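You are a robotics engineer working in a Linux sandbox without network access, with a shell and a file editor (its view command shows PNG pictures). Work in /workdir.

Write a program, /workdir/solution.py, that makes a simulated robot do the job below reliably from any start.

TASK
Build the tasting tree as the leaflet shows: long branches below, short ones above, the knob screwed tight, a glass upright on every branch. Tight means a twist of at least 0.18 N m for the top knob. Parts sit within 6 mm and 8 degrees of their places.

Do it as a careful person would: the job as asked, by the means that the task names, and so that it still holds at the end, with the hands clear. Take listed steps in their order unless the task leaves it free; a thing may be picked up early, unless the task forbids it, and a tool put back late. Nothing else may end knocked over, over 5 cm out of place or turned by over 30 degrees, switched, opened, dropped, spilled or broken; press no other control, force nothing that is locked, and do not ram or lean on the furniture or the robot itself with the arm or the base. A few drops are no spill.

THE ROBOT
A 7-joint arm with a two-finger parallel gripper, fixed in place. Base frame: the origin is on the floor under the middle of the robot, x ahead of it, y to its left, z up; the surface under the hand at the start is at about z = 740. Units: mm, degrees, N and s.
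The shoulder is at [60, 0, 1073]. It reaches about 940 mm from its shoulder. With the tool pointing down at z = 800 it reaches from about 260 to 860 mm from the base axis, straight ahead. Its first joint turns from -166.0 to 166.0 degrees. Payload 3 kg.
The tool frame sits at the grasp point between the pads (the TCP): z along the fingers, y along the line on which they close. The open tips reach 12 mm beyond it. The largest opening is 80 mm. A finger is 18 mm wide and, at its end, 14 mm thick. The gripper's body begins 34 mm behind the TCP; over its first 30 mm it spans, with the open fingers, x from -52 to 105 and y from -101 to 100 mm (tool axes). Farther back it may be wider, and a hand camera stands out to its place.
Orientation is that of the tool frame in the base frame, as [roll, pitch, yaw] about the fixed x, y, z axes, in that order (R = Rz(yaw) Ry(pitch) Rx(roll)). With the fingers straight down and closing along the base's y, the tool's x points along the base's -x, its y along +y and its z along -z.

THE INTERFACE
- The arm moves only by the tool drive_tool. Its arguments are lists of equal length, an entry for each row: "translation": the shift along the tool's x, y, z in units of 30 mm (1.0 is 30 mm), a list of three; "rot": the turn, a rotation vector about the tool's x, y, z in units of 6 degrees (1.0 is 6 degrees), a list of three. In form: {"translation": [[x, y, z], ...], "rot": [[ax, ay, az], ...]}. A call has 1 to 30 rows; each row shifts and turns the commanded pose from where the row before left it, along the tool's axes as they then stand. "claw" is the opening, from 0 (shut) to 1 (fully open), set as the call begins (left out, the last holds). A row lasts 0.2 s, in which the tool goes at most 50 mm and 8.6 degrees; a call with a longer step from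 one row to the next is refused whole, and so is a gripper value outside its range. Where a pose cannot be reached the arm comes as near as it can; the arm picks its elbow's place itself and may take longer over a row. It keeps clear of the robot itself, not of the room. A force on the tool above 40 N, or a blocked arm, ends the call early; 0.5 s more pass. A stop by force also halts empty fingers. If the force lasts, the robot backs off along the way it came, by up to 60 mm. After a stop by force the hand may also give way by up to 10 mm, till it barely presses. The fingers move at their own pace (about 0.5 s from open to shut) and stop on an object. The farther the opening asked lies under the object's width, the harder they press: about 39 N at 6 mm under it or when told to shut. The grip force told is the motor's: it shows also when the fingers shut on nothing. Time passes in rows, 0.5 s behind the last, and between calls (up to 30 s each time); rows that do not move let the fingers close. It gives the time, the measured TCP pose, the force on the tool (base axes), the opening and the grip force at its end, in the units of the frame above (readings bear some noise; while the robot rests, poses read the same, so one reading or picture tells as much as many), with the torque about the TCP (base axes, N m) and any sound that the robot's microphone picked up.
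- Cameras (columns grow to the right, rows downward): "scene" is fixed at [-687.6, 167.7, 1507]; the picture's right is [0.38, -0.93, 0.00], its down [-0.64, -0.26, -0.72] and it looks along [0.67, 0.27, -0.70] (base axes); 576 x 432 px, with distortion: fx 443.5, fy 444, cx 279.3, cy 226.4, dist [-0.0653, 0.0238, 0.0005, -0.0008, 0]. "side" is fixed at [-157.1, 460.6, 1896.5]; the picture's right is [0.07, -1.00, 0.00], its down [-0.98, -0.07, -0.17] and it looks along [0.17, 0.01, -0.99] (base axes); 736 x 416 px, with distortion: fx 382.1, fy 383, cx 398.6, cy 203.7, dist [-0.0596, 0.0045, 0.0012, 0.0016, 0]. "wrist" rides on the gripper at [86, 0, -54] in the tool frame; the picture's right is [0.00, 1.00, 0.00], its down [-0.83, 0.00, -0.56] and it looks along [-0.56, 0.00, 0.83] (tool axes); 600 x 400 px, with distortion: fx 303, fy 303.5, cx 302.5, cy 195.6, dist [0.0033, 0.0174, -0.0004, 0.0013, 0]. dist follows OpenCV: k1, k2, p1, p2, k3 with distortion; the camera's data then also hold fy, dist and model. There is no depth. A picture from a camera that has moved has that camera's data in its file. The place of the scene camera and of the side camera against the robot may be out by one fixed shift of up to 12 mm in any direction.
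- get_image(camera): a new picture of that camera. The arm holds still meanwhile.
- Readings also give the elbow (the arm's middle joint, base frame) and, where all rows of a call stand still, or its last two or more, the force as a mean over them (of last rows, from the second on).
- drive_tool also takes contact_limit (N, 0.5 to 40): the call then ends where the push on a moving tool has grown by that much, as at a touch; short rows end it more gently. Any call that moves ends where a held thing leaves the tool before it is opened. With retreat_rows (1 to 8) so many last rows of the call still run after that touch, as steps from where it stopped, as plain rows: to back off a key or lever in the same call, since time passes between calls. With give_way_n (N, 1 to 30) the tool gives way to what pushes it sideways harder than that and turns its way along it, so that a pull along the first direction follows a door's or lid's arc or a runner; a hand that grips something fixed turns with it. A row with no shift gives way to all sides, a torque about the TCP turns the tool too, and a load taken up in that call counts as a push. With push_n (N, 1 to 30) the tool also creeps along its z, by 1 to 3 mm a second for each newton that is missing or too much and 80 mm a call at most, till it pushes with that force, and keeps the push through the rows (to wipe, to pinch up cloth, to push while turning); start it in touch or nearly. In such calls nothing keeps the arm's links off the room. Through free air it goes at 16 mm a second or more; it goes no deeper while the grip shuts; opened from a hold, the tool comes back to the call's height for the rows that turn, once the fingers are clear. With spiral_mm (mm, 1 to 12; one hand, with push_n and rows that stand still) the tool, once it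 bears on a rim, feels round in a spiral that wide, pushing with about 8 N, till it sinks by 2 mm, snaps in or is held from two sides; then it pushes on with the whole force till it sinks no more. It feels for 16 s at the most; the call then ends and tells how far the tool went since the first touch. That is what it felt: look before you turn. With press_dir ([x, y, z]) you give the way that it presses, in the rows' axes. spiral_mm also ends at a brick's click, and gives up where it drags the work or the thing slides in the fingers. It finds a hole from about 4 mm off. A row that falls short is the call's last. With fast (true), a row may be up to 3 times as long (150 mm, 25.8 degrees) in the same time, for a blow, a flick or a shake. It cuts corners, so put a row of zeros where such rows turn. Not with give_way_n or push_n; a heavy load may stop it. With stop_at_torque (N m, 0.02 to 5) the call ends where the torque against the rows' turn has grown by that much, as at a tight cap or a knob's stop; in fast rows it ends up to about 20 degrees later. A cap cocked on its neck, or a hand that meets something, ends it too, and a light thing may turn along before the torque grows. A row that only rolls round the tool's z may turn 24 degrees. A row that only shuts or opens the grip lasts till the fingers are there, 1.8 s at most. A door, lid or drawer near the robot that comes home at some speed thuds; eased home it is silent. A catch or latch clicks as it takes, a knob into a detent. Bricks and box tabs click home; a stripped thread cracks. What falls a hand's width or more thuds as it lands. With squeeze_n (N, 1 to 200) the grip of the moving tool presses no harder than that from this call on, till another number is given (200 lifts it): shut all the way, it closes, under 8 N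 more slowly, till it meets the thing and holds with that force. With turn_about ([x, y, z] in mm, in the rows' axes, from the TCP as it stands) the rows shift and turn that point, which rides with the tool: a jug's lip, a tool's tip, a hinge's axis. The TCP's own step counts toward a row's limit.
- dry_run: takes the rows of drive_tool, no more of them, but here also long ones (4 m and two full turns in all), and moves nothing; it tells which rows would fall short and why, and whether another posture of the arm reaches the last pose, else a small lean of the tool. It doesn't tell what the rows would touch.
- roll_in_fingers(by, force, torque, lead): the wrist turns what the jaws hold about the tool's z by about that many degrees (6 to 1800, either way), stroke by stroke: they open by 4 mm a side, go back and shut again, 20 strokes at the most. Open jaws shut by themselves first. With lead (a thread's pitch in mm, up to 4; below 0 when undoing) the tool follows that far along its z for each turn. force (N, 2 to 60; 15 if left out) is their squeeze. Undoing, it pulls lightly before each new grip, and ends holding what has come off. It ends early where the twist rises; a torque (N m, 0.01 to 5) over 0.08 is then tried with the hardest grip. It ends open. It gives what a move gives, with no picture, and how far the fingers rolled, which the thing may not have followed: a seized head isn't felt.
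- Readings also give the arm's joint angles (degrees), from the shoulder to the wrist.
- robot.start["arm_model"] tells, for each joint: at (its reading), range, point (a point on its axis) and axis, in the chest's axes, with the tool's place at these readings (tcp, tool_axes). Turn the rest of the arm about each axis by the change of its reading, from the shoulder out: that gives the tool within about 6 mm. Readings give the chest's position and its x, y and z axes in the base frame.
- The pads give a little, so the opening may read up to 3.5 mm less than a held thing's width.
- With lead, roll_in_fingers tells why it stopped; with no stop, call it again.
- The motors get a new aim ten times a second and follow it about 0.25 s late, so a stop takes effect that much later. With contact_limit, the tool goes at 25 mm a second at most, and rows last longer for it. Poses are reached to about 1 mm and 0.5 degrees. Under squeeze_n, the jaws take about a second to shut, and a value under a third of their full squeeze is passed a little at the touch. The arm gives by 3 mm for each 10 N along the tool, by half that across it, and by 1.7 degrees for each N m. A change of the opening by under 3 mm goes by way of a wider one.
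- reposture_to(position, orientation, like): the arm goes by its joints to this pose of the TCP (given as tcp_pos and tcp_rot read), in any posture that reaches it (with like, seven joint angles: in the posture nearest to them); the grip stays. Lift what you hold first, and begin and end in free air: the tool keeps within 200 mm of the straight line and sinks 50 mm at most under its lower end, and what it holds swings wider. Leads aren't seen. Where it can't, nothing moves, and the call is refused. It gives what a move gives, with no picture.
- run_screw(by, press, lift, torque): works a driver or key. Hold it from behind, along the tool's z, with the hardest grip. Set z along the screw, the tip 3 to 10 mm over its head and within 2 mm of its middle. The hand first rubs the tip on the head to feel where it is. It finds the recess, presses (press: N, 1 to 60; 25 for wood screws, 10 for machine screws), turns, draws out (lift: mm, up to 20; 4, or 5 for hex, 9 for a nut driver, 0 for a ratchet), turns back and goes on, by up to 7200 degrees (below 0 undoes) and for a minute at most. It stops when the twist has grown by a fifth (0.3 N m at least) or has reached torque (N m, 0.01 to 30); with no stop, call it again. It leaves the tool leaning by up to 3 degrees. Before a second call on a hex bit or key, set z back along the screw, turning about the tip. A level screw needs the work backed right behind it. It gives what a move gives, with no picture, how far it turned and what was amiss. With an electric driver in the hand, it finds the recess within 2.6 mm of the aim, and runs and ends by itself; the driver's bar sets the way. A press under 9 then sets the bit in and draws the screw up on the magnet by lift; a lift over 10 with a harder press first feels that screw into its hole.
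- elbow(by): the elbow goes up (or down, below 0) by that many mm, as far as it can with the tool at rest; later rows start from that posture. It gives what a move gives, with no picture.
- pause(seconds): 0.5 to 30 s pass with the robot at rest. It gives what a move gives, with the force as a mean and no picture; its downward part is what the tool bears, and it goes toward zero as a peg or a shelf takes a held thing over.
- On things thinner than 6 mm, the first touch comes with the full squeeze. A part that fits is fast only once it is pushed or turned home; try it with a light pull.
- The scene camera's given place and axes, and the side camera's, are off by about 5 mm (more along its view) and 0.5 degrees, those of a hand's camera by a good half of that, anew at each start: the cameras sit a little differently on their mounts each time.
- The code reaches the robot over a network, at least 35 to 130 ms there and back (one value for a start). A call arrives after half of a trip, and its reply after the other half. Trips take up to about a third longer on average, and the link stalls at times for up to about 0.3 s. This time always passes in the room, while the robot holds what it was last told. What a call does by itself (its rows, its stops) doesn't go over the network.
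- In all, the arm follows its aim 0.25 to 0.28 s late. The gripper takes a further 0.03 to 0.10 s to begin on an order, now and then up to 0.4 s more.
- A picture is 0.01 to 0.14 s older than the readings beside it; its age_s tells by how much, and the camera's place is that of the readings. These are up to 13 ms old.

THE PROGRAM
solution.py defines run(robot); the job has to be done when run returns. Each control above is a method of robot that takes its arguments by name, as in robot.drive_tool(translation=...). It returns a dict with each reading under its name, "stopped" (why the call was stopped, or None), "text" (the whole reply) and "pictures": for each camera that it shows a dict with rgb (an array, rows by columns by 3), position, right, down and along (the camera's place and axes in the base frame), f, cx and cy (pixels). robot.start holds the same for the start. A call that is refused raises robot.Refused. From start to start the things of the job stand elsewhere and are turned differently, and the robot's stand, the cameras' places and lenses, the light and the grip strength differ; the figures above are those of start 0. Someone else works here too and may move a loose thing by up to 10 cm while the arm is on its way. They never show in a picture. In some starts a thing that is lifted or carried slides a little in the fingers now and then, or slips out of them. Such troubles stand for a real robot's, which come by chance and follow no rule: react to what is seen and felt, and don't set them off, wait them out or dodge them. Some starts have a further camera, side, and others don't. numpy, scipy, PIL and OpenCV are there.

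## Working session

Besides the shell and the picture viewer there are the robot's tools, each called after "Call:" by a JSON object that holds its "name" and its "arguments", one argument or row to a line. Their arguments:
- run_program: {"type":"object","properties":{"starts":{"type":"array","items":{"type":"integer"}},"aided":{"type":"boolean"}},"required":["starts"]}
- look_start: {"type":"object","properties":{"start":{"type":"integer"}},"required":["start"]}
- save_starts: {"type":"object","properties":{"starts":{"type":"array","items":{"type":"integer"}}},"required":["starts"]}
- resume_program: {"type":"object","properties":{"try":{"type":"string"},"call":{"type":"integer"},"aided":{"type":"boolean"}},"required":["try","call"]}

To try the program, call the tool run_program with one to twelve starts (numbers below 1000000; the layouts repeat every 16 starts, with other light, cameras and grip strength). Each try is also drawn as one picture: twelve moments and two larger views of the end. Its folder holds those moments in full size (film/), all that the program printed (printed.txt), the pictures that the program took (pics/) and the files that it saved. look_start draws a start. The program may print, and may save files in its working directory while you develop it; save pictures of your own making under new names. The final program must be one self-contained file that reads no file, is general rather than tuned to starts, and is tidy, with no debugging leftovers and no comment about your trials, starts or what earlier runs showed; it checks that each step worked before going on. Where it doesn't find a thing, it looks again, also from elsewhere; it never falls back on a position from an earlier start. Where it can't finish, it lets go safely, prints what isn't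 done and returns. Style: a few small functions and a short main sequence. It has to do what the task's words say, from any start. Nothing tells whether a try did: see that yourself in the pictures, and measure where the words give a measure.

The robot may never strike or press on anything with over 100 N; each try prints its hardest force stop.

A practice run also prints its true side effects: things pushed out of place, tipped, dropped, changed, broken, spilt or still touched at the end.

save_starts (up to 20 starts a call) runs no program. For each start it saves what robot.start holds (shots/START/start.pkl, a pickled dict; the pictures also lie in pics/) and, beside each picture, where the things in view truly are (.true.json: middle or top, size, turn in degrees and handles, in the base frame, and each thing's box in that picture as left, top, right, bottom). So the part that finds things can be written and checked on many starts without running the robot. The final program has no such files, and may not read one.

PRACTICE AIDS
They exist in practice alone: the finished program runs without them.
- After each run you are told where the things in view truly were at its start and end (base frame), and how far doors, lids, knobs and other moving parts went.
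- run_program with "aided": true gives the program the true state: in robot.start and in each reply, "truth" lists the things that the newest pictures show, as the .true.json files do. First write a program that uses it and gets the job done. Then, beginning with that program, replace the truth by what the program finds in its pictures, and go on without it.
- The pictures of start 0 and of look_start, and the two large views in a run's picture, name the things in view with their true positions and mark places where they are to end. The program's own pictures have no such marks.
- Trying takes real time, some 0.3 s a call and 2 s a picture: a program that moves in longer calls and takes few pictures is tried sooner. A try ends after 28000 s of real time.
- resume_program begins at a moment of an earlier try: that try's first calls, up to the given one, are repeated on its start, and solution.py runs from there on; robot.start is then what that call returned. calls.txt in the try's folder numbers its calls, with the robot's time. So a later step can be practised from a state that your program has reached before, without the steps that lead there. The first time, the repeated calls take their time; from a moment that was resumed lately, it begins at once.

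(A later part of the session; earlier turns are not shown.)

```bash
cd /workdir; cat v/sim5.txt | tail -40; wc -l src/*.py; cat mk.sh
```

```text
0 0  ok 19 foot r 573 parks 1 [] t 685 cpu 55 {'hand': (5.7, 7, ['lower']), 'crook': (1.5, 14, ['release']), 'spare': (22.1, 14, ['pick']), 'wrist': (19.3, 1, ['look_at_tree']), 'held': (17.1, 8, ['look_at_tree'])} k12 l10 l10 l10 l10 s h k s10 s s s g20 g24 g20 g20 g g g g 
1 0  ok 19 foot r 548 parks 1 [] t 695 cpu 158 {'hand': (5.1, 7, ['lower']), 'crook': (2.9, 5, ['pick']), 'spare': (25.4, 14, ['pick']), 'wrist': (3.6, 0, ['look_at_tree']), 'held': (7.2, 6, ['look_at_tree'])} s l10 l l10 l10 s h k24 s30 s s10 s g20 g24 g24 g10 g g40 g g20 
2 0  ok 19 foot r 592 parks 3 [] t 760 cpu 73 {'hand': (6.0, 10, ['release']), 'crook': (1.5, 13, ['release']), 'spare': (8.8, 3, ['pick']), 'wrist': (2.0, 8, ['pick']), 'held': (15.2, 7, ['set_down'])} h l10 l10 l10 l30 l10 s h k12 s48 s s s s g20 g24 g20 g10 g g g40 g 
3 0  ok 19 foot r 619 parks 3 [] t 752 cpu 59 {'hand': (6.0, 10, ['release']), 'crook': (2.0, 13, ['lower']), 'spare': (0.3, 14, ['look_at_tree']), 'wrist': (-0.6, 2, ['look_at_tree']), 'held': (19.6, 6, ['look_at_tree'])} s g l10 l10 l l10 s10 h k20 s s s g s g20 g24 g20 g10 g g g20 g 
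4 0  ok 19 foot r 528 parks 0 [] t 649 cpu 46 {'hand': (6.0, 10, ['release']), 'crook': (1.8, 18, ['look_at_tree']), 'spare': (6.7, 18, ['pick']), 'wrist': (5.4, 0, ['look_at_tree']), 'held': (25.0, 5, ['lower'])} l10 l10 l10 l s h k s s s s g24 g20 g24 g10 g g10 g g48 
5 0  ok 19 foot r 643 parks 5 [] t 795 cpu 48 {'hand': (2.6, 14, ['release']), 'crook': (-0.8, 2, ['pick']), 'spare': (3.2, 11, ['look_at_tree']), 'wrist': (3.2, 11, ['pick']), 'held': (12.0, 0, ['release'])} s s l10 l10 s l20 l l10 s h24 k s12 s s s s g20 g10 g24 g g g g30 g 
6 0  ok 19 foot r 504 parks 2 [] t 718 cpu 46 {'hand': (6.0, 10, ['release']), 'crook': (1.8, 6, ['pick']), 'spare': (18.4, 15, ['look_at_tree']), 'wrist': (3.3, 0, ['look_at_tree']), 'held': (9.5, 6, ['look_at_tree'])} s g l10 l l10 l10 s h k24 s s s s g24 g20 g24 g10 g g g g 
7 0  ok 19 foot r 647 parks 1 [] t 669 cpu 66 {'hand': (2.6, 14, ['release']), 'crook': (-0.0, 8, ['pick']), 'spare': (8.0, 15, ['pick']), 'wrist': (1.6, 10, ['release']), 'held': (21.7, 8, ['pick'])} g l10 l l10 l s h k s20 s30 s s10 g20 g24 g20 g g30 g g g 
8 0  ok 19 foot r 560 parks 5 [] t 807 cpu 77 {'hand': (6.0, 8, ['release']), 'crook': (3.0, 0, ['pick']), 'spare': (9.0, 1, ['look_at_tree']), 'wrist': (5.2, 10, ['lower']), 'held': (12.1, 11, ['look_at_tree'])} g s h s12 l10 l l10 l10 s h k s s s s12 s g24 g20 g20 g10 g g g g 
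9 0  ok 19 foot r 595 parks 1 [] t 675 cpu 50 {'hand': (4.5, 14, ['release']), 'crook': (1.5, 13, ['lower']), 'spare': (31.8, 18, ['look_at_tree']), 'wrist': (10.1, 8, ['pick']), 'held': (24.0, 14, ['look_at_tree'])} l10 l10 l10 l10 s h12 k12 s s s10 s12 s g20 g24 g20 g10 g g g g20 
10 0  ok 19 foot r 631 parks 4 [] t 775 cpu 64 {'hand': (6.0, 10, ['release']), 'crook': (2.2, 13, ['release']), 'spare': (4.0, 11, ['pick']), 'wrist': (6.3, 10, ['lower']), 'held': (5.2, 0, ['set_down'])} k h s l l30 l l10 s h k s s s s g10 g20 g24 g20 g10 g30 g g10 g 
11 0  ok 19 foot r 529 parks 0 [] t 661 cpu 52 {'hand': (4.7, 10, ['pick']), 'crook': (1.9, 11, ['pick']), 'spare': (1.7, 10, ['look_at_tree']), 'wrist': (2.9, 11, ['pick']), 'held': (6.3, 5, ['look_at_tree'])} l10 l10 l10 l10 s h24 k s30 s s10 s10 g48 g20 g24 g10 g g20 g g10 
12 0  ok 19 foot r 553 parks 2 [] t 717 cpu 58 {'hand': (5.7, 10, ['lower']), 'crook': (2.9, 13, ['pick']), 'spare': (7.5, 2, ['look_at_tree']), 'wrist': (14.4, 10, ['release']), 'held': (25.0, 17, ['lower'])} h12 s12 l10 l10 l l10 s20 h k s s s s10 g20 g24 g20 g10 g g g g 
13 0  ok 19 foot r 625 parks 1 [] t 693 cpu 52 {'hand': (5.1, 5, ['look_at_tree']), 'crook': (-0.5, 6, ['pick']), 'spare': (7.4, 18, ['pick']), 'wrist': (9.9, 11, ['pick']), 'held': (8.0, 5, ['look_at_tree'])} s l10 l10 l10 l10 s h24 k24 s10 s10 s s g24 g20 g20 g10 g g30 g g30 
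14 0  ok 19 foot r 533 parks 1 [] t 689 cpu 61 {'hand': (5.0, 8, ['lower']), 'crook': (2.5, 5, ['pick']), 'spare': (22.1, 12, ['pick']), 'wrist': (2.3, 1, ['look_at_tree']), 'held': (16.1, 5, ['look_at_tree'])} k l10 l10 l10 l10 s h12 k s30 s30 s10 s g20 g24 g20 g10 g g g20 g 
15 0  ok 19 foot r 642 parks 3 [] t 737 cpu 69 {'hand': (2.6, 14, ['release']), 'crook': (4.4, 7, ['pick']), 'spare': (3.1, 0, ['pick']), 'wrist': (12.8, 10, ['release']), 'held': (12.6, 11, ['look_at_tree'])} h g20 l10 l10 l10 l10 s h k s s s g s10 g20 g24 g10 g g g30 g10 g 
0 5 moved foot by 56 ok 19 foot r 532 parks 0 [] t 645 cpu 65 {'hand': (5.7, 7, ['lower']), 'crook': (3.0, 1, ['release']), 'spare': (31.8, 18, ['look_at_tree']), 'wrist': (6.7, 10, ['lower']), 'held': (16.3, 0, ['release'])} l20 l10 l10 l10 s10 h24 k12 s10 s s s g20 g24 g24 g10 g g g g 
1 5 moved foot by 68 ok 19 foot r 481 parks 3 [] t 770 cpu 97 {'hand': (1.9, 0, ['set_down']), 'crook': (2.9, 5, ['pick']), 'spare': (26.4, 18, ['look_at_tree']), 'wrist': (3.4, 10, ['lower']), 'held': (25.0, 18, ['lower'])} s s12 s12 l10 l l10 l10 s h k12 s30 s10 s s g20 g24 g24 g10 g g40 g g20 
2 5 moved foot by 63 ok 19 foot r 654 parks 4 ['way [ 15. -15.   0.]'] t 821 cpu 81 {'hand': (2.6, 14, ['release']), 'crook': (2.8, 13, ['release']), 'spare': (8.1, 0, ['set_down']), 'wrist': (2.0, 9, ['pick']), 'held': (6.0, 0, ['pick'])} g g s48 l10 l10 l10 l30 l10 s h k12 s s s s10 g20 g24 g20 g g g36 g g 
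3 5 moved foot by 55 ok 19 foot r 644 parks 0 [] t 661 cpu 41 {'hand': (2.6, 14, ['release']), 'crook': (2.2, 13, ['lower']), 'spare': (11.3, 15, ['pick']), 'wrist': (-0.6, 2, ['look_at_tree']), 'held': (19.6, 6, ['look_at_tree'])} l10 l10 l l10 s10 h k20 s10 s10 s10 s g20 g24 g20 g g20 g g g20 
4 5 moved foot by 41 ok 19 foot r 543 parks 0 [] t 653 cpu 49 {'hand': (6.0, 9, ['release']), 'crook': (3.5, 0, ['lower']), 'spare': (8.1, 11, ['pick']), 'wrist': (5.4, 0, ['look_at_tree']), 'held': (9.0, 12, ['look_at_tree'])} l10 l10 l10 l s h10 k s s s s g36 g24 g20 g10 g12 g g10 g 
5 5 moved foot by 54 ok 19 foot r 614 parks 4 [] t 775 cpu 70 {'hand': (6.0, 10, ['release']), 'crook': (1.9, 13, ['release']), 'spare': (8.8, 5, ['pick']), 'wrist': (20.6, 11, ['pick']), 'held': (18.2, 7, ['set_down'])} s l l10 l10 l l10 s h12 k s36 s12 s s s s g20 g24 g20 g10 g g g30 g 
6 5 moved foot by 63 ok 19 foot r 563 parks 1 [] t 683 cpu 62 {'hand': (3.1, 11, ['look_at_tree']), 'crook': (1.0, 0, ['release']), 'spare': (8.5, 14, ['pick']), 'wrist': (3.3, 0, ['look_at_tree']), 'held': (12.0, 11, ['look_at_tree'])} s20 l10 l10 l10 l10 s h k s s s s g24 g20 g24 g10 g g g g 
7 5 moved foot by 54 ok 19 foot r 653 parks 0 ['way [  0. -45.   0.]'] t 678 cpu 103 {'hand': (2.6, 14, ['release']), 'crook': (-0.0, 8, ['pick']), 'spare': (8.5, 15, ['pick']), 'wrist': (5.6, 11, ['pick']), 'held': (8.4, 1, ['lower'])} l10 l l10 l s h k s20 s30 s s10 g20 g20 g20 g g30 g g g 
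8 5 moved foot by 59 ok 19 foot r 614 parks 4 [] t 771 cpu 64 {'hand': (4.6, 7, ['lower']), 'crook': (2.0, 13, ['lower']), 'spare': (9.0, 0, ['look_at_tree']), 'wrist': (9.4, 11, ['pick']), 'held': (7.4, 0, ['pick'])} h12 s g l l10 l10 l10 s h k s20 s s g s g20 g20 g20 g10 g g g g 
9 5 moved foot by 98 ok 19 foot r 506 parks 2 [] t 706 cpu 43 {'hand': (5.1, 7, ['lower']), 'crook': (0.9, 7, ['pick']), 'spare': (27.4, 15, ['look_at_tree']), 'wrist': (17.5, 3, ['release']), 'held': (16.7, 5, ['look_at_tree'])} s l10 l10 l10 l10 s h12 k12 s30 s10 s s12 s g24 g20 g24 g10 g g g g20 
10 5 moved foot by 67 ok 19 foot r 592 parks 2 [] t 711 cpu 51 {'hand': (6.0, 10, ['release']), 'crook': (1.6, 13, ['lower']), 'spare': (16.4, 15, ['pick']), 'wrist': (22.6, 11, ['pick']), 'held': (12.6, 0, ['set_down'])} s30 l l30 l l10 s h20 k s12 s s s s g20 g24 g20 g10 g30 g g10 g 
11 5 moved foot by 67 ok 19 foot r 568 parks 1 [] t 680 cpu 53 {'hand': (4.7, 10, ['pick']), 'crook': (0.8, 5, ['pick']), 'spare': (1.7, 10, ['look_at_tree']), 'wrist': (11.5, 10, ['release']), 'held': (17.5, 5, ['look_at_tree'])} s l10 l10 l10 l10 s h20 k s s10 s s10 g20 g24 g10 g24 g20 g g g10 
12 5 moved foot by 70 ok 19 foot r 508 parks 0 [] t 644 cpu 57 {'hand': (6.0, 9, ['release']), 'crook': (-0.7, 12, ['pick']), 'spare': (7.5, 2, ['look_at_tree']), 'wrist': (20.5, 2, ['look_at_tree']), 'held': (10.0, 12, ['look_at_tree'])} l10 l10 l l10 s20 h k12 s s s s g40 g24 g24 g10 g g g g 
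13 5 moved foot by 56 ok 19 foot r 655 parks 1 ['way [15.  0.  0.]'] t 740 cpu 48 {'hand': (2.6, 14, ['release']), 'crook': (2.8, 6, ['pick']), 'spare': (0.8, 14, ['pick']), 'wrist': (1.2, 10, ['look_at_tree']), 'held': (23.3, 6, ['look_at_tree'])} s24 l10 l10 l10 l10 s h k12 s30 s s s g10 g20 g24 g g g30 g g40 
14 5 moved foot by 50 ok 19 foot r 484 parks 3 [] t 755 cpu 41 {'hand': (5.1, 7, ['lower']), 'crook': (2.5, 11, ['pick']), 'spare': (22.1, 12, ['pick']), 'wrist': (2.8, 2, ['look_at_tree']), 'held': (22.9, 11, ['pick'])} k s h10 l10 l l30 l10 s h k s30 s s s g30 g24 g20 g10 g g g20 g 
  287 src/a_geometry.py
  173 src/b_vision.py
  213 src/b_vision2.py
  124 src/c_arm.py
  146 src/d_plan.py
  244 src/e_cell.py
  132 src/f_choose.py
  266 src/g_steps.py
  105 src/h_main.py
 1690 total
#!/bin/bash
# builds solution.py from the sources: "final" strips the development lines; otherwise the dev tail and experiment files are added
cd /workdir; python - "$@" <<'P'
import glob,sys
parts=[open(f).read().rstrip('\n') for f in sorted(glob.glob('src/[a-y]_*.py'))]
if sys.argv[1:]==['final']: parts=['\n'.join(l for l in p.split('\n') if not l.endswith('#dev')) for p in parts]
else: parts+=[open(f).read() for f in ['devtail.py']+sys.argv[1:]]
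open('solution.py','w').write('\n\n\n'.join(parts)+'\n')
P
python -m py_compile solution.py
```

```bash
cd /workdir; cat src/c_arm.py src/d_plan.py
```

```text
# ---------------------------------------------------------------- the arm

def rows_between(poses):
    steps = [inverse(a) @ b for a, b in zip(poses, poses[1:])]
    return {"translation": [(step[:3, 3] / 30).tolist() for step in steps],
            "rot": [(turn_of(step) / 6).tolist() for step in steps]}


def in_rows(poses):
    """The poses after the first, with more between them wherever a step is too long for a row."""
    rows = []
    for a, b in zip(poses, poses[1:]):
        step = np.r_[(inverse(a) @ b)[:3, 3], turn_of(inverse(a) @ b)]
        count = 1 + int(max(np.linalg.norm(step[:3]) / 49, np.linalg.norm(step[3:]) / 8.5))
        rows += [a @ shift(*step * k / count) for k in range(1, count + 1)]
    return rows


def heading_of(hand):
    return bearing(hand[:3, 1]) - 90


def azimuth(pose):
    return bearing(pose[:2, 3] - SHOULDER)


def radius_of(pose):
    return np.linalg.norm(pose[:2, 3] - SHOULDER)


def wrist_turn(hand):
    """The hand's heading against the direction from the shoulder, in the range that the wrist has there."""
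    return wrap(heading_of(hand) - azimuth(hand), np.interp(azimuth(hand), (88, 110), (-134, -120)))


def glide(start, end, step, wrist=0.0, ease=True):
    """Poses on an arc round the shoulder, the wrist turning by about `wrist`."""
    swing = wrap(azimuth(end) - azimuth(start))
    spin = swing + wrist + wrap(heading_of(end) - heading_of(start) - swing - wrist)
    tip = turn_of(inverse(start) @ shift(rz=-spin) @ end)
    radii, heights = np.array([radius_of(start), radius_of(end)]), np.array([start[2, 3], end[2, 3]])
    length = np.linalg.norm([np.radians(swing) * radii.max(), np.ptp(radii), np.ptp(heights)])
    pace = np.ones(int(np.ceil(max(length / step, np.hypot(spin, np.linalg.norm(tip)) / 7.5, 1))))
    if ease and len(pace) > 1:
        pace = np.r_[0.3, 0.7, pace[1:], 0.7, 0.3]
    poses = []
    for t in np.cumsum(pace) / pace.sum():
        pose = shift(rz=spin * t) @ start @ shift(0, 0, 0, *tip * t)
        pose[:3, 3] = apply(shift(*SHOULDER, rz=azimuth(start) + swing * t),
                            [radii @ [1 - t, t], 0, heights @ [1 - t, t]])
        poses.append(pose)
    return poses


class Arm:
    """Moves the hand to poses, keeping an estimate of the pose that the motors aim at."""

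    def __init__(self, robot):
        self.robot = robot
        self.reply = robot.start
        self.aim = self.pose

    @property
    def pose(self):
        pose = shift(*self.reply["tcp_pos"])
        pose[:3, :3] = Rotation.from_euler("xyz", self.reply["tcp_rot"], degrees=True).as_matrix()
        return pose

    @property
    def opening(self):
        return self.reply["gripper_width"]

    @property
    def force(self):
        return np.array(self.reply.get("mean force", self.reply["wrist_force"]), float)

    @property
    def wrist(self):
        """The wrist's turn as it stands, which may lie a little outside its usual range."""
        return wrap(wrist_turn(self.aim), -self.reply["joint angles"][6] - 180)

    def note(self, reply, trust=1.0):
        """Takes in a reply; `trust` is how far the aim's estimate follows the measured pose."""
        self.reply = reply
        error = inverse(self.aim) @ self.pose
        if reply["stopped"] or np.linalg.norm(error[:3, 3]) > 8:
            trust = 1.0
        self.aim = self.aim @ shift(*trust * error[:3, 3], *trust * turn_of(error))

    def follow(self, poses, trust=0.6, **options):
        """Runs through the poses; tells whether the hand got to the last without a stop."""
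        while poses:
            poses = in_rows([self.aim] + poses)
            count = -(-len(poses) // ((len(poses) + 29) // 30))
            part, poses = poses[:count], poses[count:]
            reply = self.robot.drive_tool(**rows_between([self.aim] + part), **options)
            self.aim = part[-1]
            self.note(reply, trust)
            if reply["stopped"] or distance(self.pose, part[-1]) > 12:
                return False
        return True

    def move(self, goal, step=40.0, still=0, **options):
        return self.follow(glide(self.aim, goal, step, ease=step > 10) + [goal] * still, **options)

    def rest(self, rows=3, trust=0.0, **options):
        return self.follow([self.aim] * rows, trust, **options)

    def straighten(self, goal):
        """Goes by the joints to a pose in free air, in the posture that has the elbow on top."""
        angles = Rotation.from_matrix(goal[:3, :3]).as_euler("xyz", degrees=True).tolist()
        joints = [float(azimuth(goal)), 0, 0, 120, 0, 60, -float(wrist_turn(goal))]
        try:
            self.note(self.robot.reposture_to(position=goal[:3, 3].tolist(), orientation=angles, like=joints))
        except self.robot.Refused as reason:
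            print("The arm keeps its posture: %s." % reason)

    def can_pass(self, goals):
        """Whether the arm reaches these poses one after the other."""
        poses, turn = [self.aim], self.wrist
        for goal in goals:
            way = glide(poses[-1], goal, 40.0, wrist_turn(goal) - turn, ease=False)
            poses, turn = poses + way[::-1][::6][::-1], wrist_turn(goal)
        return "would fall short" not in self.robot.dry_run(**rows_between(poses))
# ---------------------------------------------------------------- room for the hand

PALM = [Box((-24, 24), (-102, 102), (-34, -60)), Box((-32, 32), (-104, 104), (-60, -125)),
        Box((-53, -24), (-17, 17), (-36, -80)), Box((74, 106), (-15, 15), (-45, -84)),
        Box((24, 80), (-7, 7), (-62, -100)), Box((-45, 45), (-45, 45), (-100, -270)),
        Box((-30, 30), (-92, 92), (-105, -165))]
FOREARM = Box((-55, 390), (-85, 85), (-52, 52))
UPPER_ARM_LENGTH, FOREARM_LENGTH = 326.6, 392.8
HOVER, LEAST_GAP = 60.0, 2.0
LOW_TOP, HIGH_TOP = TABLE_Z + 150, TABLE_Z + 295


def forearm_of(hand):
    """The forearm's frame, from the wrist towards the elbow, and the reach that the arm has to spare."""
    shoulder, back = np.r_[SHOULDER, SHOULDER_Z], apply(hand, [0, 0, -210])
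    inward = shoulder - back - hand[:3, 2] * ((shoulder - back) @ hand[:3, 2])
    wrist = back + 88 * inward / np.linalg.norm(inward)
    span = np.linalg.norm(shoulder - wrist)
    bend = np.arccos(min((span ** 2 + FOREARM_LENGTH ** 2 - UPPER_ARM_LENGTH ** 2) / (2 * span * FOREARM_LENGTH), 1))
    rise = np.degrees(bend + np.arcsin((shoulder - wrist)[2] / span))
    frame = shift(*wrist, rz=bearing(shoulder - wrist)) @ shift(ry=-rise)
    return frame, UPPER_ARM_LENGTH + FOREARM_LENGTH - span


def past_mast(forearm):
    """By how much the arm has swung too far for its elbow to keep off the robot's camera mast."""
    elbow = apply(forearm, [FOREARM_LENGTH, 0, 0])
    return max(azimuth(forearm) - np.interp(elbow[2], (1340, 1390), (140, 111)), 0)


def within_reach(hand):
    """The pose, drawn in if the arm would be stretched, and swung back from the mast."""
    while forearm_of(hand)[1] < 8:
        hand = shift(*(SHOULDER - hand[:2, 3]) / 200) @ hand
    return shift(*SHOULDER, rz=-past_mast(forearm_of(hand)[0])) @ shift(*-SHOULDER) @ hand


class Room:
    """The free space that some parts leave for the wide open hand, or for the hand as it grips a kind of part."""

    def __init__(self, parts, kind=None):
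        pads = fingers(HANDLING[kind].opening, HANDLING[kind].width) if kind else fingers(80)
        self.cloud = np.vstack([part.cloud for part in parts])
        self.boxes = np.array([(box.frame[:3, 3], box.half) for box in PALM + pads])
        self.corners, self.tips = (np.vstack([box.corners for box in some]) for some in (PALM, pads))

    def gap(self, hand):
        x, y, z = local = hand[:3, :3].T @ (self.cloud - hand[:3, 3]).T
        near = local[:, (np.abs(x - 25) < 100) & (np.abs(y) < 125) & (z < 30), None]
        outside = np.maximum(np.abs(near - self.boxes[:, 0].T[:, None]) - self.boxes[:, 1].T[:, None], 0)
        high = self.cloud[self.cloud[:, 2] > hand[2, 3] + 40]
        return min(np.sqrt((outside ** 2).sum(0).min(initial=400)), apply(hand, self.corners)[:, 2].min() - TABLE_Z,
                   FOREARM.gap(apply(inverse(forearm_of(hand)[0]), high)).min(initial=99) - 5)

    def gap_round(self, kind, pose):
        local = apply(inverse(pose), self.cloud)
        return SHAPES[kind].gap(local[np.abs(local).max(1) < 140]).min(initial=30)

    def gap_over(self, kind, pose):
        """The least gap round a part that is lifted straight up from a pose."""
        return min(self.gap_round(kind, raised(pose, height)) for height in range(10, 200, 12))

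    def cost(self, hand, top=LOW_TOP):
        """How awkward a pose is, with the way back from it and the way up to a height; infinite if it cannot be."""
        hover, gap = backed(hand, HOVER), 30
        forearms = [forearm_of(pose) for pose in (hand, hover, at_height(hand, top))]
        spare, crook = np.min([(spare, -frame[:3, 2] @ hand[:3, 2]) for frame, spare in forearms], axis=0)
        if spare < 0 or crook < -0.2 or apply(hand, self.tips)[:, 2].min() < TABLE_Z or abs(hand[2, 1]) > 0.6:
            return np.inf
        for pose in [hand, backed(hand, 25), hover] + [raised(hand, by) for by in (25, 70, 125)] + [raised(hover, 55)]:
            gap = min(gap, self.gap(pose))
            if gap < LEAST_GAP:
                return np.inf
        turn = abs(wrist_turn(hand) - 50)
        return (0.25 * max(14 - gap, 0) ** 2 + turn / 40 + max(turn - 145, 0) / 3 + max(30 - spare, 0) / 3
                + 25 * max(0.35 - crook, 0) + 20 * abs(hand[2, 1]) + past_mast(forearms[-1][0]) / 4)


# ---------------------------------------------------------------- the leaflet's steps

class Handling(NamedTuple):
    grips: list      # hand poses in the part's frame, the best first
    turns: range     # the turns about its upright that leave the part the same
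    width: float     # between the pads
    opening: float   # of the fingers on their way to and from the part
    squeeze: float   # N
    entry: float     # how high over its seat the part first meets the tree
    creep: float     # mm a row, from there down
    stop: float = 0  # how high over its seat the hand's way down ends
    pace: float = 38  # mm a row, while it is carried


def grips(point, headings, leans=(0, 10, -12, 20, -24, 30, -36, 40, -48, 50, -60)):
    return [hand_at(point, heading, lean) for lean in leans for heading in headings]


def bar_grips(*spots):
    return [grip for x, z in spots for grip in grips((x, 0, z), (180, 0))]


ANY_TURN = range(0, 360, 15)
HANDLING = {
    "foot": Handling(grips((0, 0, 150), [45]), range(0, 360, 90), 7.3, 30, 200, 0, 1.5),
    "long branch": Handling(bar_grips((45, 24), (52, 29), (30, 29)), range(1), 8, 20, 200, 19, 1.1),
    "short branch": Handling(bar_grips((22, 26), (25, 29), (8, 29)), range(1), 8, 20, 200, 19, 1.1),
    "sleeve": Handling(grips((0, 0, 64), [0]), ANY_TURN, 23, 46, 200, 105, 3.0, 15, 25),
    "hub": Handling(grips((0, 0, 16), range(0, 90, 15)), range(0, 360, 90), 59, 80, 200, 35, 1.5),
    "knob": Handling(grips((0, 0, 24), [0]), ANY_TURN, 27, 50, 200, 11, 1.5, 6.5, 25),
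    "glass": Handling(grips((0, 0, 60), [0]), ANY_TURN, 51, 70, 20, 10, 1.5),
}
LYING_GRIPS = {kind: grips(point, [0], (-66, -74))
               for kind, point in (("sleeve", (6, 0, 50)), ("knob", (4.5, 0, 25)), ("glass", (2, 0, 50)))}
UPSIDE_DOWN_GRIPS = grips((4.5, 0, 20), [0], (-125, -135))
KNOB_ON_ITS_SIDE = shift(z=13.8, ry=90) @ shift(z=-20)


class Place:
    """Where a part belongs, in the foot's frame; `pose` is where it was seen once it is there."""

    def __init__(self, kind, offset, on=None):
        self.kind, self.offset, self.on, self.pose = kind, offset, on, None

    @property
    def seat(self):
        if self.on is None:
            return self.offset
        return (self.on.seat if self.on.pose is None else self.on.pose) @ self.offset


def leaflet_steps():
    """The places to be filled, step by step."""
    def branches(kind, level, on=None):
        return [Place(kind, shift(rz=90 * k) @ shift(SOCKET_RADIUS, 0, level - PEG), on) for k in range(4)]

    def glasses(branches):
        return [Place("glass", shift(DISH_AT[on.kind], 0, DISH_FLOOR), on) for on in branches]

    hub = Place("hub", shift(z=UPPER_HUB_TOP - 24, rz=45))
    long, short = branches("long branch", LOWER_HUB_TOP), branches("short branch", 24, hub)
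    return [long, [Place("sleeve", shift(z=LOWER_HUB_TOP))], [hub], [Place("knob", shift(z=UPPER_HUB_TOP))],
            short, glasses(long), glasses(short)]


def tree_shape(members):
    """The foot with parts on it, given as kinds with poses."""
    return Shape([Placed(SHAPES[kind], pose) for kind, pose in [("foot", np.eye(4))] + members])
```

```bash
cd /workdir; cat src/e_cell.py
```

```text
# ---------------------------------------------------------------- the work place

SWEEPS = ((495, 0, -17), (600, 60, -25), (420, 170, -34))
SEATED = (1, 1, 1, 0.3, 1, 1)
KNOB_TRAVEL = 5.5


def legs(corners):
    return [pose for a, b in zip(corners, corners[1:]) for pose in glide(a, b, 30.0)]


class Cell:
    """The arm, and what is known of the things round it."""

    def __init__(self, robot):
        self.robot, self.arm = robot, Arm(robot)
        self.drift, self.mount, self.calibrated = np.eye(4), np.eye(4), False
        self.steps, self.tight = leaflet_steps(), False
        self.leaflet, self.tree, self.loose, self.table, self.doubted = None, None, [], None, None
        self.held, self.grip, self.origin = None, None, None

    def places(self, filled):
        return [place for step in self.steps for place in step if (place.pose is not None) == filled]

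    def due(self):
        """The empty places of the first step that is not done."""
        return next(filter(None, ([place for place in step if place.pose is None] for step in self.steps)), [])

    def missing(self):
        return (collections.Counter(place.kind for place in self.places(False))
                - collections.Counter(part.kind for part in self.loose))

    def besides(self, *parts):
        return [part for part in [self.leaflet, self.tree, self.held] + self.loose if part and part not in parts]

    def fill(self, place, pose):
        place.pose = pose
        self.tree.shape = tree_shape([(place.kind, place.pose) for place in self.places(True)])

    # ------------------------------------------------------------ moving about

    def top(self):
        return self.tree.cloud[:, 2].max() if self.tree else TABLE_Z + 250

    def level(self):
        """The height of the hand at which it, and what it holds, pass over the tree."""
        return self.top() + 25 + (self.grip[2, 3] if self.held else 15)

    def clears(self, hands, parts):
        """Whether the hand at these poses, and what it holds, keep well off the parts."""
        if self.leaflet is None:
            return True
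        room = Room([part for part in parts if part])
        return all(room.gap(hand) > 10 and (
            not self.held or room.gap_round(self.held.kind, hand @ inverse(self.grip)) > 10) for hand in hands)

    def climb(self, hand, level):
        """Poses from the hand's up to a level: straight up, or partly aside where the reach ends."""
        if level < hand[2, 3] + 2:
            return [hand]
        top = at_height(hand, level)
        aside = [raised(hand, max(LOW_TOP - hand[2, 3], 2)), within_reach(top)]
        if distance(aside[1], top) > 10 and level > LOW_TOP + 20 and self.clears(legs(aside), [self.tree]):
            return [hand] + aside
        return [hand, top]

    def way_to(self, goal, turn):
        """Up, across where the leaflet lets the hand pass, and down; the wrist ends at the turn given."""
        step = HANDLING[self.held.kind].pace if self.held else 45.0
        for level in self.level() + np.arange(0, 200, 20):
            up, down = (self.climb(pose, level) for pose in (self.arm.aim, goal))
            *across, end = glide(up[-1], down[-1], step, turn - self.arm.wrist)
            across = [within_reach(hand) for hand in across] + [end]
            if self.clears(across, [self.leaflet]):
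                break
        return legs(up) + across + legs(down[::-1])

    def go(self, goal, turn, **options):
        self.arm.follow(self.way_to(goal, turn), **options)
        if self.arm.reply["stopped"]:
            raise Trouble("a move was stopped: %s" % self.arm.reply["stopped"])
        return distance(self.arm.pose, goal) < 8 and np.linalg.norm(turn_of(inverse(goal) @ self.arm.pose)) < 3

    def unwind(self, turn=45.0):
        """Brings the arm back to its plain posture, high over the table, if it has wandered from that."""
        if abs(self.arm.reply["joint angles"][2]) > 35:
            angle = min(azimuth(self.arm.aim), 100)
            rest = hand_at(apply(shift(*SHOULDER, rz=angle), [520, 0, TABLE_Z + 350]), angle + turn)
            if not self.go(rest, turn):
                self.arm.follow(legs(self.climb(self.arm.aim, rest[2, 3])))
            before = np.round(self.arm.reply["joint angles"]), self.arm.reply["clock"]  #dev
            self.arm.straighten(rest)
            print("  unwind", *before, np.round(self.arm.reply["joint angles"]), self.arm.reply["clock"])  #dev

    def travel(self, goal, **options):
        """Goes to a pose over the top of things, in another posture if need be; tells whether the hand got there."""
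        usual = wrist_turn(goal)
        if self.go(goal, usual, **options):
            return True
        for turn in [usual] + [other for other in (usual - 360, usual + 360) if -150 < other < 240]:
            print("  fell short", round(usual), round(turn), self.arm.reply["joint angles"])  #dev
            self.unwind(np.clip(turn, -90, 180))
            if self.go(goal, turn, **options):
                return True
        return False

    # ------------------------------------------------------------ looking

    def look(self):
        view = View(self.robot.get_image(camera="wrist")["pictures"]["wrist"], self.arm.pose, self.arm.opening)
        view.camera = self.drift @ view.stated @ self.mount
        if self.held:
            self.held.pose = view.hand @ inverse(self.grip)
        return view

    def look_from(self, hand, **options):
        """A picture from a pose, or from as near it as the reach, the tree and the leaflet allow."""
        for _ in range(20):
            if self.clears([within_reach(hand)], [self.leaflet, self.tree]):
                break
            hand = hand @ shift(*-15 * CAMERA_LOOKS)
        self.travel(within_reach(hand), **options)
        return self.look()

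    def look_round(self, point):
        """Close pictures of a point from four sides."""
        outward = bearing(point[:2] - SHOULDER)
        return [self.look_from(looking_at(point, outward + heading, lean, 250), claw=1.0)
                for heading, lean in ((170, 0), (90, -25), (0, 0), (-80, -25))]

    def overview(self, radius, turn, lean):
        """Pictures from high above, along the table as far as it is seen to go."""
        fixed = [View(picture) for name, picture in self.robot.start["pictures"].items() if name != "wrist"]
        angles, views = list(np.arange(-40.0, 111, 25)), []
        while True:
            top = table_top(fixed + views, 25.0)[:, :2] - SHOULDER
            spans = bearing(top[np.hypot(*top.T) < 750].T)
            over = [angle for angle in angles if spans.min() + 5 < angle < spans.max() - 5]
            if not over:
                return views
            now = azimuth(self.arm.pose)
            angle = min(over if views else (over[0], over[-1]), key=lambda angle: abs(angle - now))
            angles.remove(angle)
            point = apply(shift(*SHOULDER, rz=angle), [radius, 0, TABLE_Z + 445])
            views.append(self.look_from(hand_at(point, angle + turn, lean), claw=1.0))

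    # ------------------------------------------------------------ taking stock

    def refit(self, part, views, span=6.0, play=ON_TABLE):
        """Takes a part's pose from pictures, if they show it near where it was."""
        trial, others = part.copy(), self.besides(part)
        angles = [0] if part.kind in ROUND else range(-12, 13, 3) if part.kind in DISH_AT and span > 4 else [0, -4, 4]
        scan(trial, views, others, mesh(span, 1.0), yaws(angles, DISH_AT.get(part.kind, 0) * (span > 4)))
        if not part.fallen:
            fit(trial, views, others, play)
        trace("refit", part, trial, views, others)  #dev
        if support(trial, views, others)[0] < SEEN:
            return False
        part.pose = trial.pose
        return True

    def check(self, place, views):
        """Records, and tells, whether the pictures show a part sitting in a place."""
        self.fill(place, None)
        seat = raised(self.tree.pose @ place.seat, 0.6 * KNOB_TRAVEL * (place.kind == "knob" and not self.tight))
        part = Part(place.kind, seat)
        if self.refit(part, views, 3.0, SEATED) and distance(part.pose, seat) < 4.5 and tilt_of(part.pose) < 5:
            self.fill(place, inverse(self.tree.pose) @ part.pose if place.kind in DISH_AT else place.seat)
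        return place.pose is not None

    def calibrate(self, views):
        """Finds how the camera sits on the hand, from pictures of the bare foot from four sides."""
        equations = np.vstack([np.hstack([np.eye(3), -view.hand[:3, :3]]) for view in views] + [np.eye(6)[2:3]])
        offsets = np.concatenate([view.hand[:3, 3] - view.stated[:3, 3] for view in views] + [[0]])
        drift, foot = shift(*np.linalg.lstsq(equations, offsets, rcond=None)[0][:3]), self.tree.copy()
        for view in views:
            view.camera = drift @ view.stated
        scan(foot, views, [], mesh(9, 1.5), yaws([0]))
        fit(foot, views, play=(5, 5, 3, 0, 0, 5), reaches=(8, 6, 4, 3, 2, 1.5, 1.5), mount_play=(3, 3, 5, .5, .5, .5))
        trace("calibrate", self.tree, foot, views, [])  #dev
        if min(support(foot, [view])[0] for view in views) < 0.55:
            raise Trouble("the foot did not stay in its place")
        self.drift, self.mount = drift, inverse(drift @ views[0].stated) @ views[0].camera
        self.tree.pose, self.calibrated = foot.pose, True

    def inspect(self):
        """Takes the tree's pose from close pictures, and checks its glasses and the places that are due."""
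        views = self.look_round(np.r_[self.tree.at[:2], self.top() - 105])
        if not self.calibrated:
            self.calibrate(views)
        elif not self.refit(self.tree, views):
            raise Trouble("the tree did not stay in its place")
        for place in itertools.chain(*self.steps):
            if place in self.due() or place.kind == "glass" and place.pose is not None:
                self.check(place, views)
        return views

    def find_tree(self, views, grid):
        """Tells whether the pictures show the foot, in its old place or anywhere else."""
        if self.places(True) and self.refit(self.tree, views):
            return True
        found = find_foot(self.tree or Part("foot", np.eye(4)), views, grid, [self.leaflet])
        if found and self.calibrated:
            found.pose[2, 3] = self.tree.at[2]
        self.tree = found or self.tree
        return found is not None

    def search_fallen(self, views):
        """Looks closely at what stands out from the table and the tree, for parts that are missing."""
        near = self.tree.at + mesh(150, 6.0)
        points = np.vstack([table_top(views, 6.0) + [0, 0, z] for z in (10, 22)]
                           + [near + [0, 0, z] for z in range(34, 200, 12)])
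        for spot in strange_spots(views, points, self.besides()):
            if self.missing():
                close = self.look_round(spot)
                others = [other for other in self.besides() if other is self.leaflet
                          or np.linalg.norm(other.at - spot) < 280]
                kinds = set(self.missing()) | (set(DISH_AT) if set(DISH_AT) & set(self.missing()) else set())
                part = best_seen([find_fallen(kind, spot, close, others) for kind in sorted(kinds)], close, others)
                trace("fallen", Part(part.kind, shift(*spot)), part, close, others)  #dev
                if part.score > SEEN:
                    self.loose.append(part)

    def survey(self):
        """Finds the leaflet, the tree and the loose parts, from other sides too if some are missing."""
        seen, close, self.loose = [], [], []
        for sweep in SWEEPS:
            views = self.overview(*sweep)
            seen += views
            self.leaflet, self.table, grid = find_leaflet(seen), table_top(seen, 20.0), table_top(seen, 3.0)
            if not close and self.find_tree(views, grid):
                close = self.inspect()
                for view in seen:
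                    view.camera = self.drift @ view.stated @ self.mount
            if close:
                grid[:, 2] = self.table[:, 2] = self.tree.at[2]
                self.loose += [part for part in find_parts(self.missing(), views, grid, self.besides())
                               if not (self.doubted and distance(part.pose, self.doubted.pose) < 20)]
                if self.missing() and sweep != SWEEPS[0]:
                    self.search_fallen(seen + close)
                if not self.missing():
                    return
        if not close:
            raise Trouble("the foot was not found")
```

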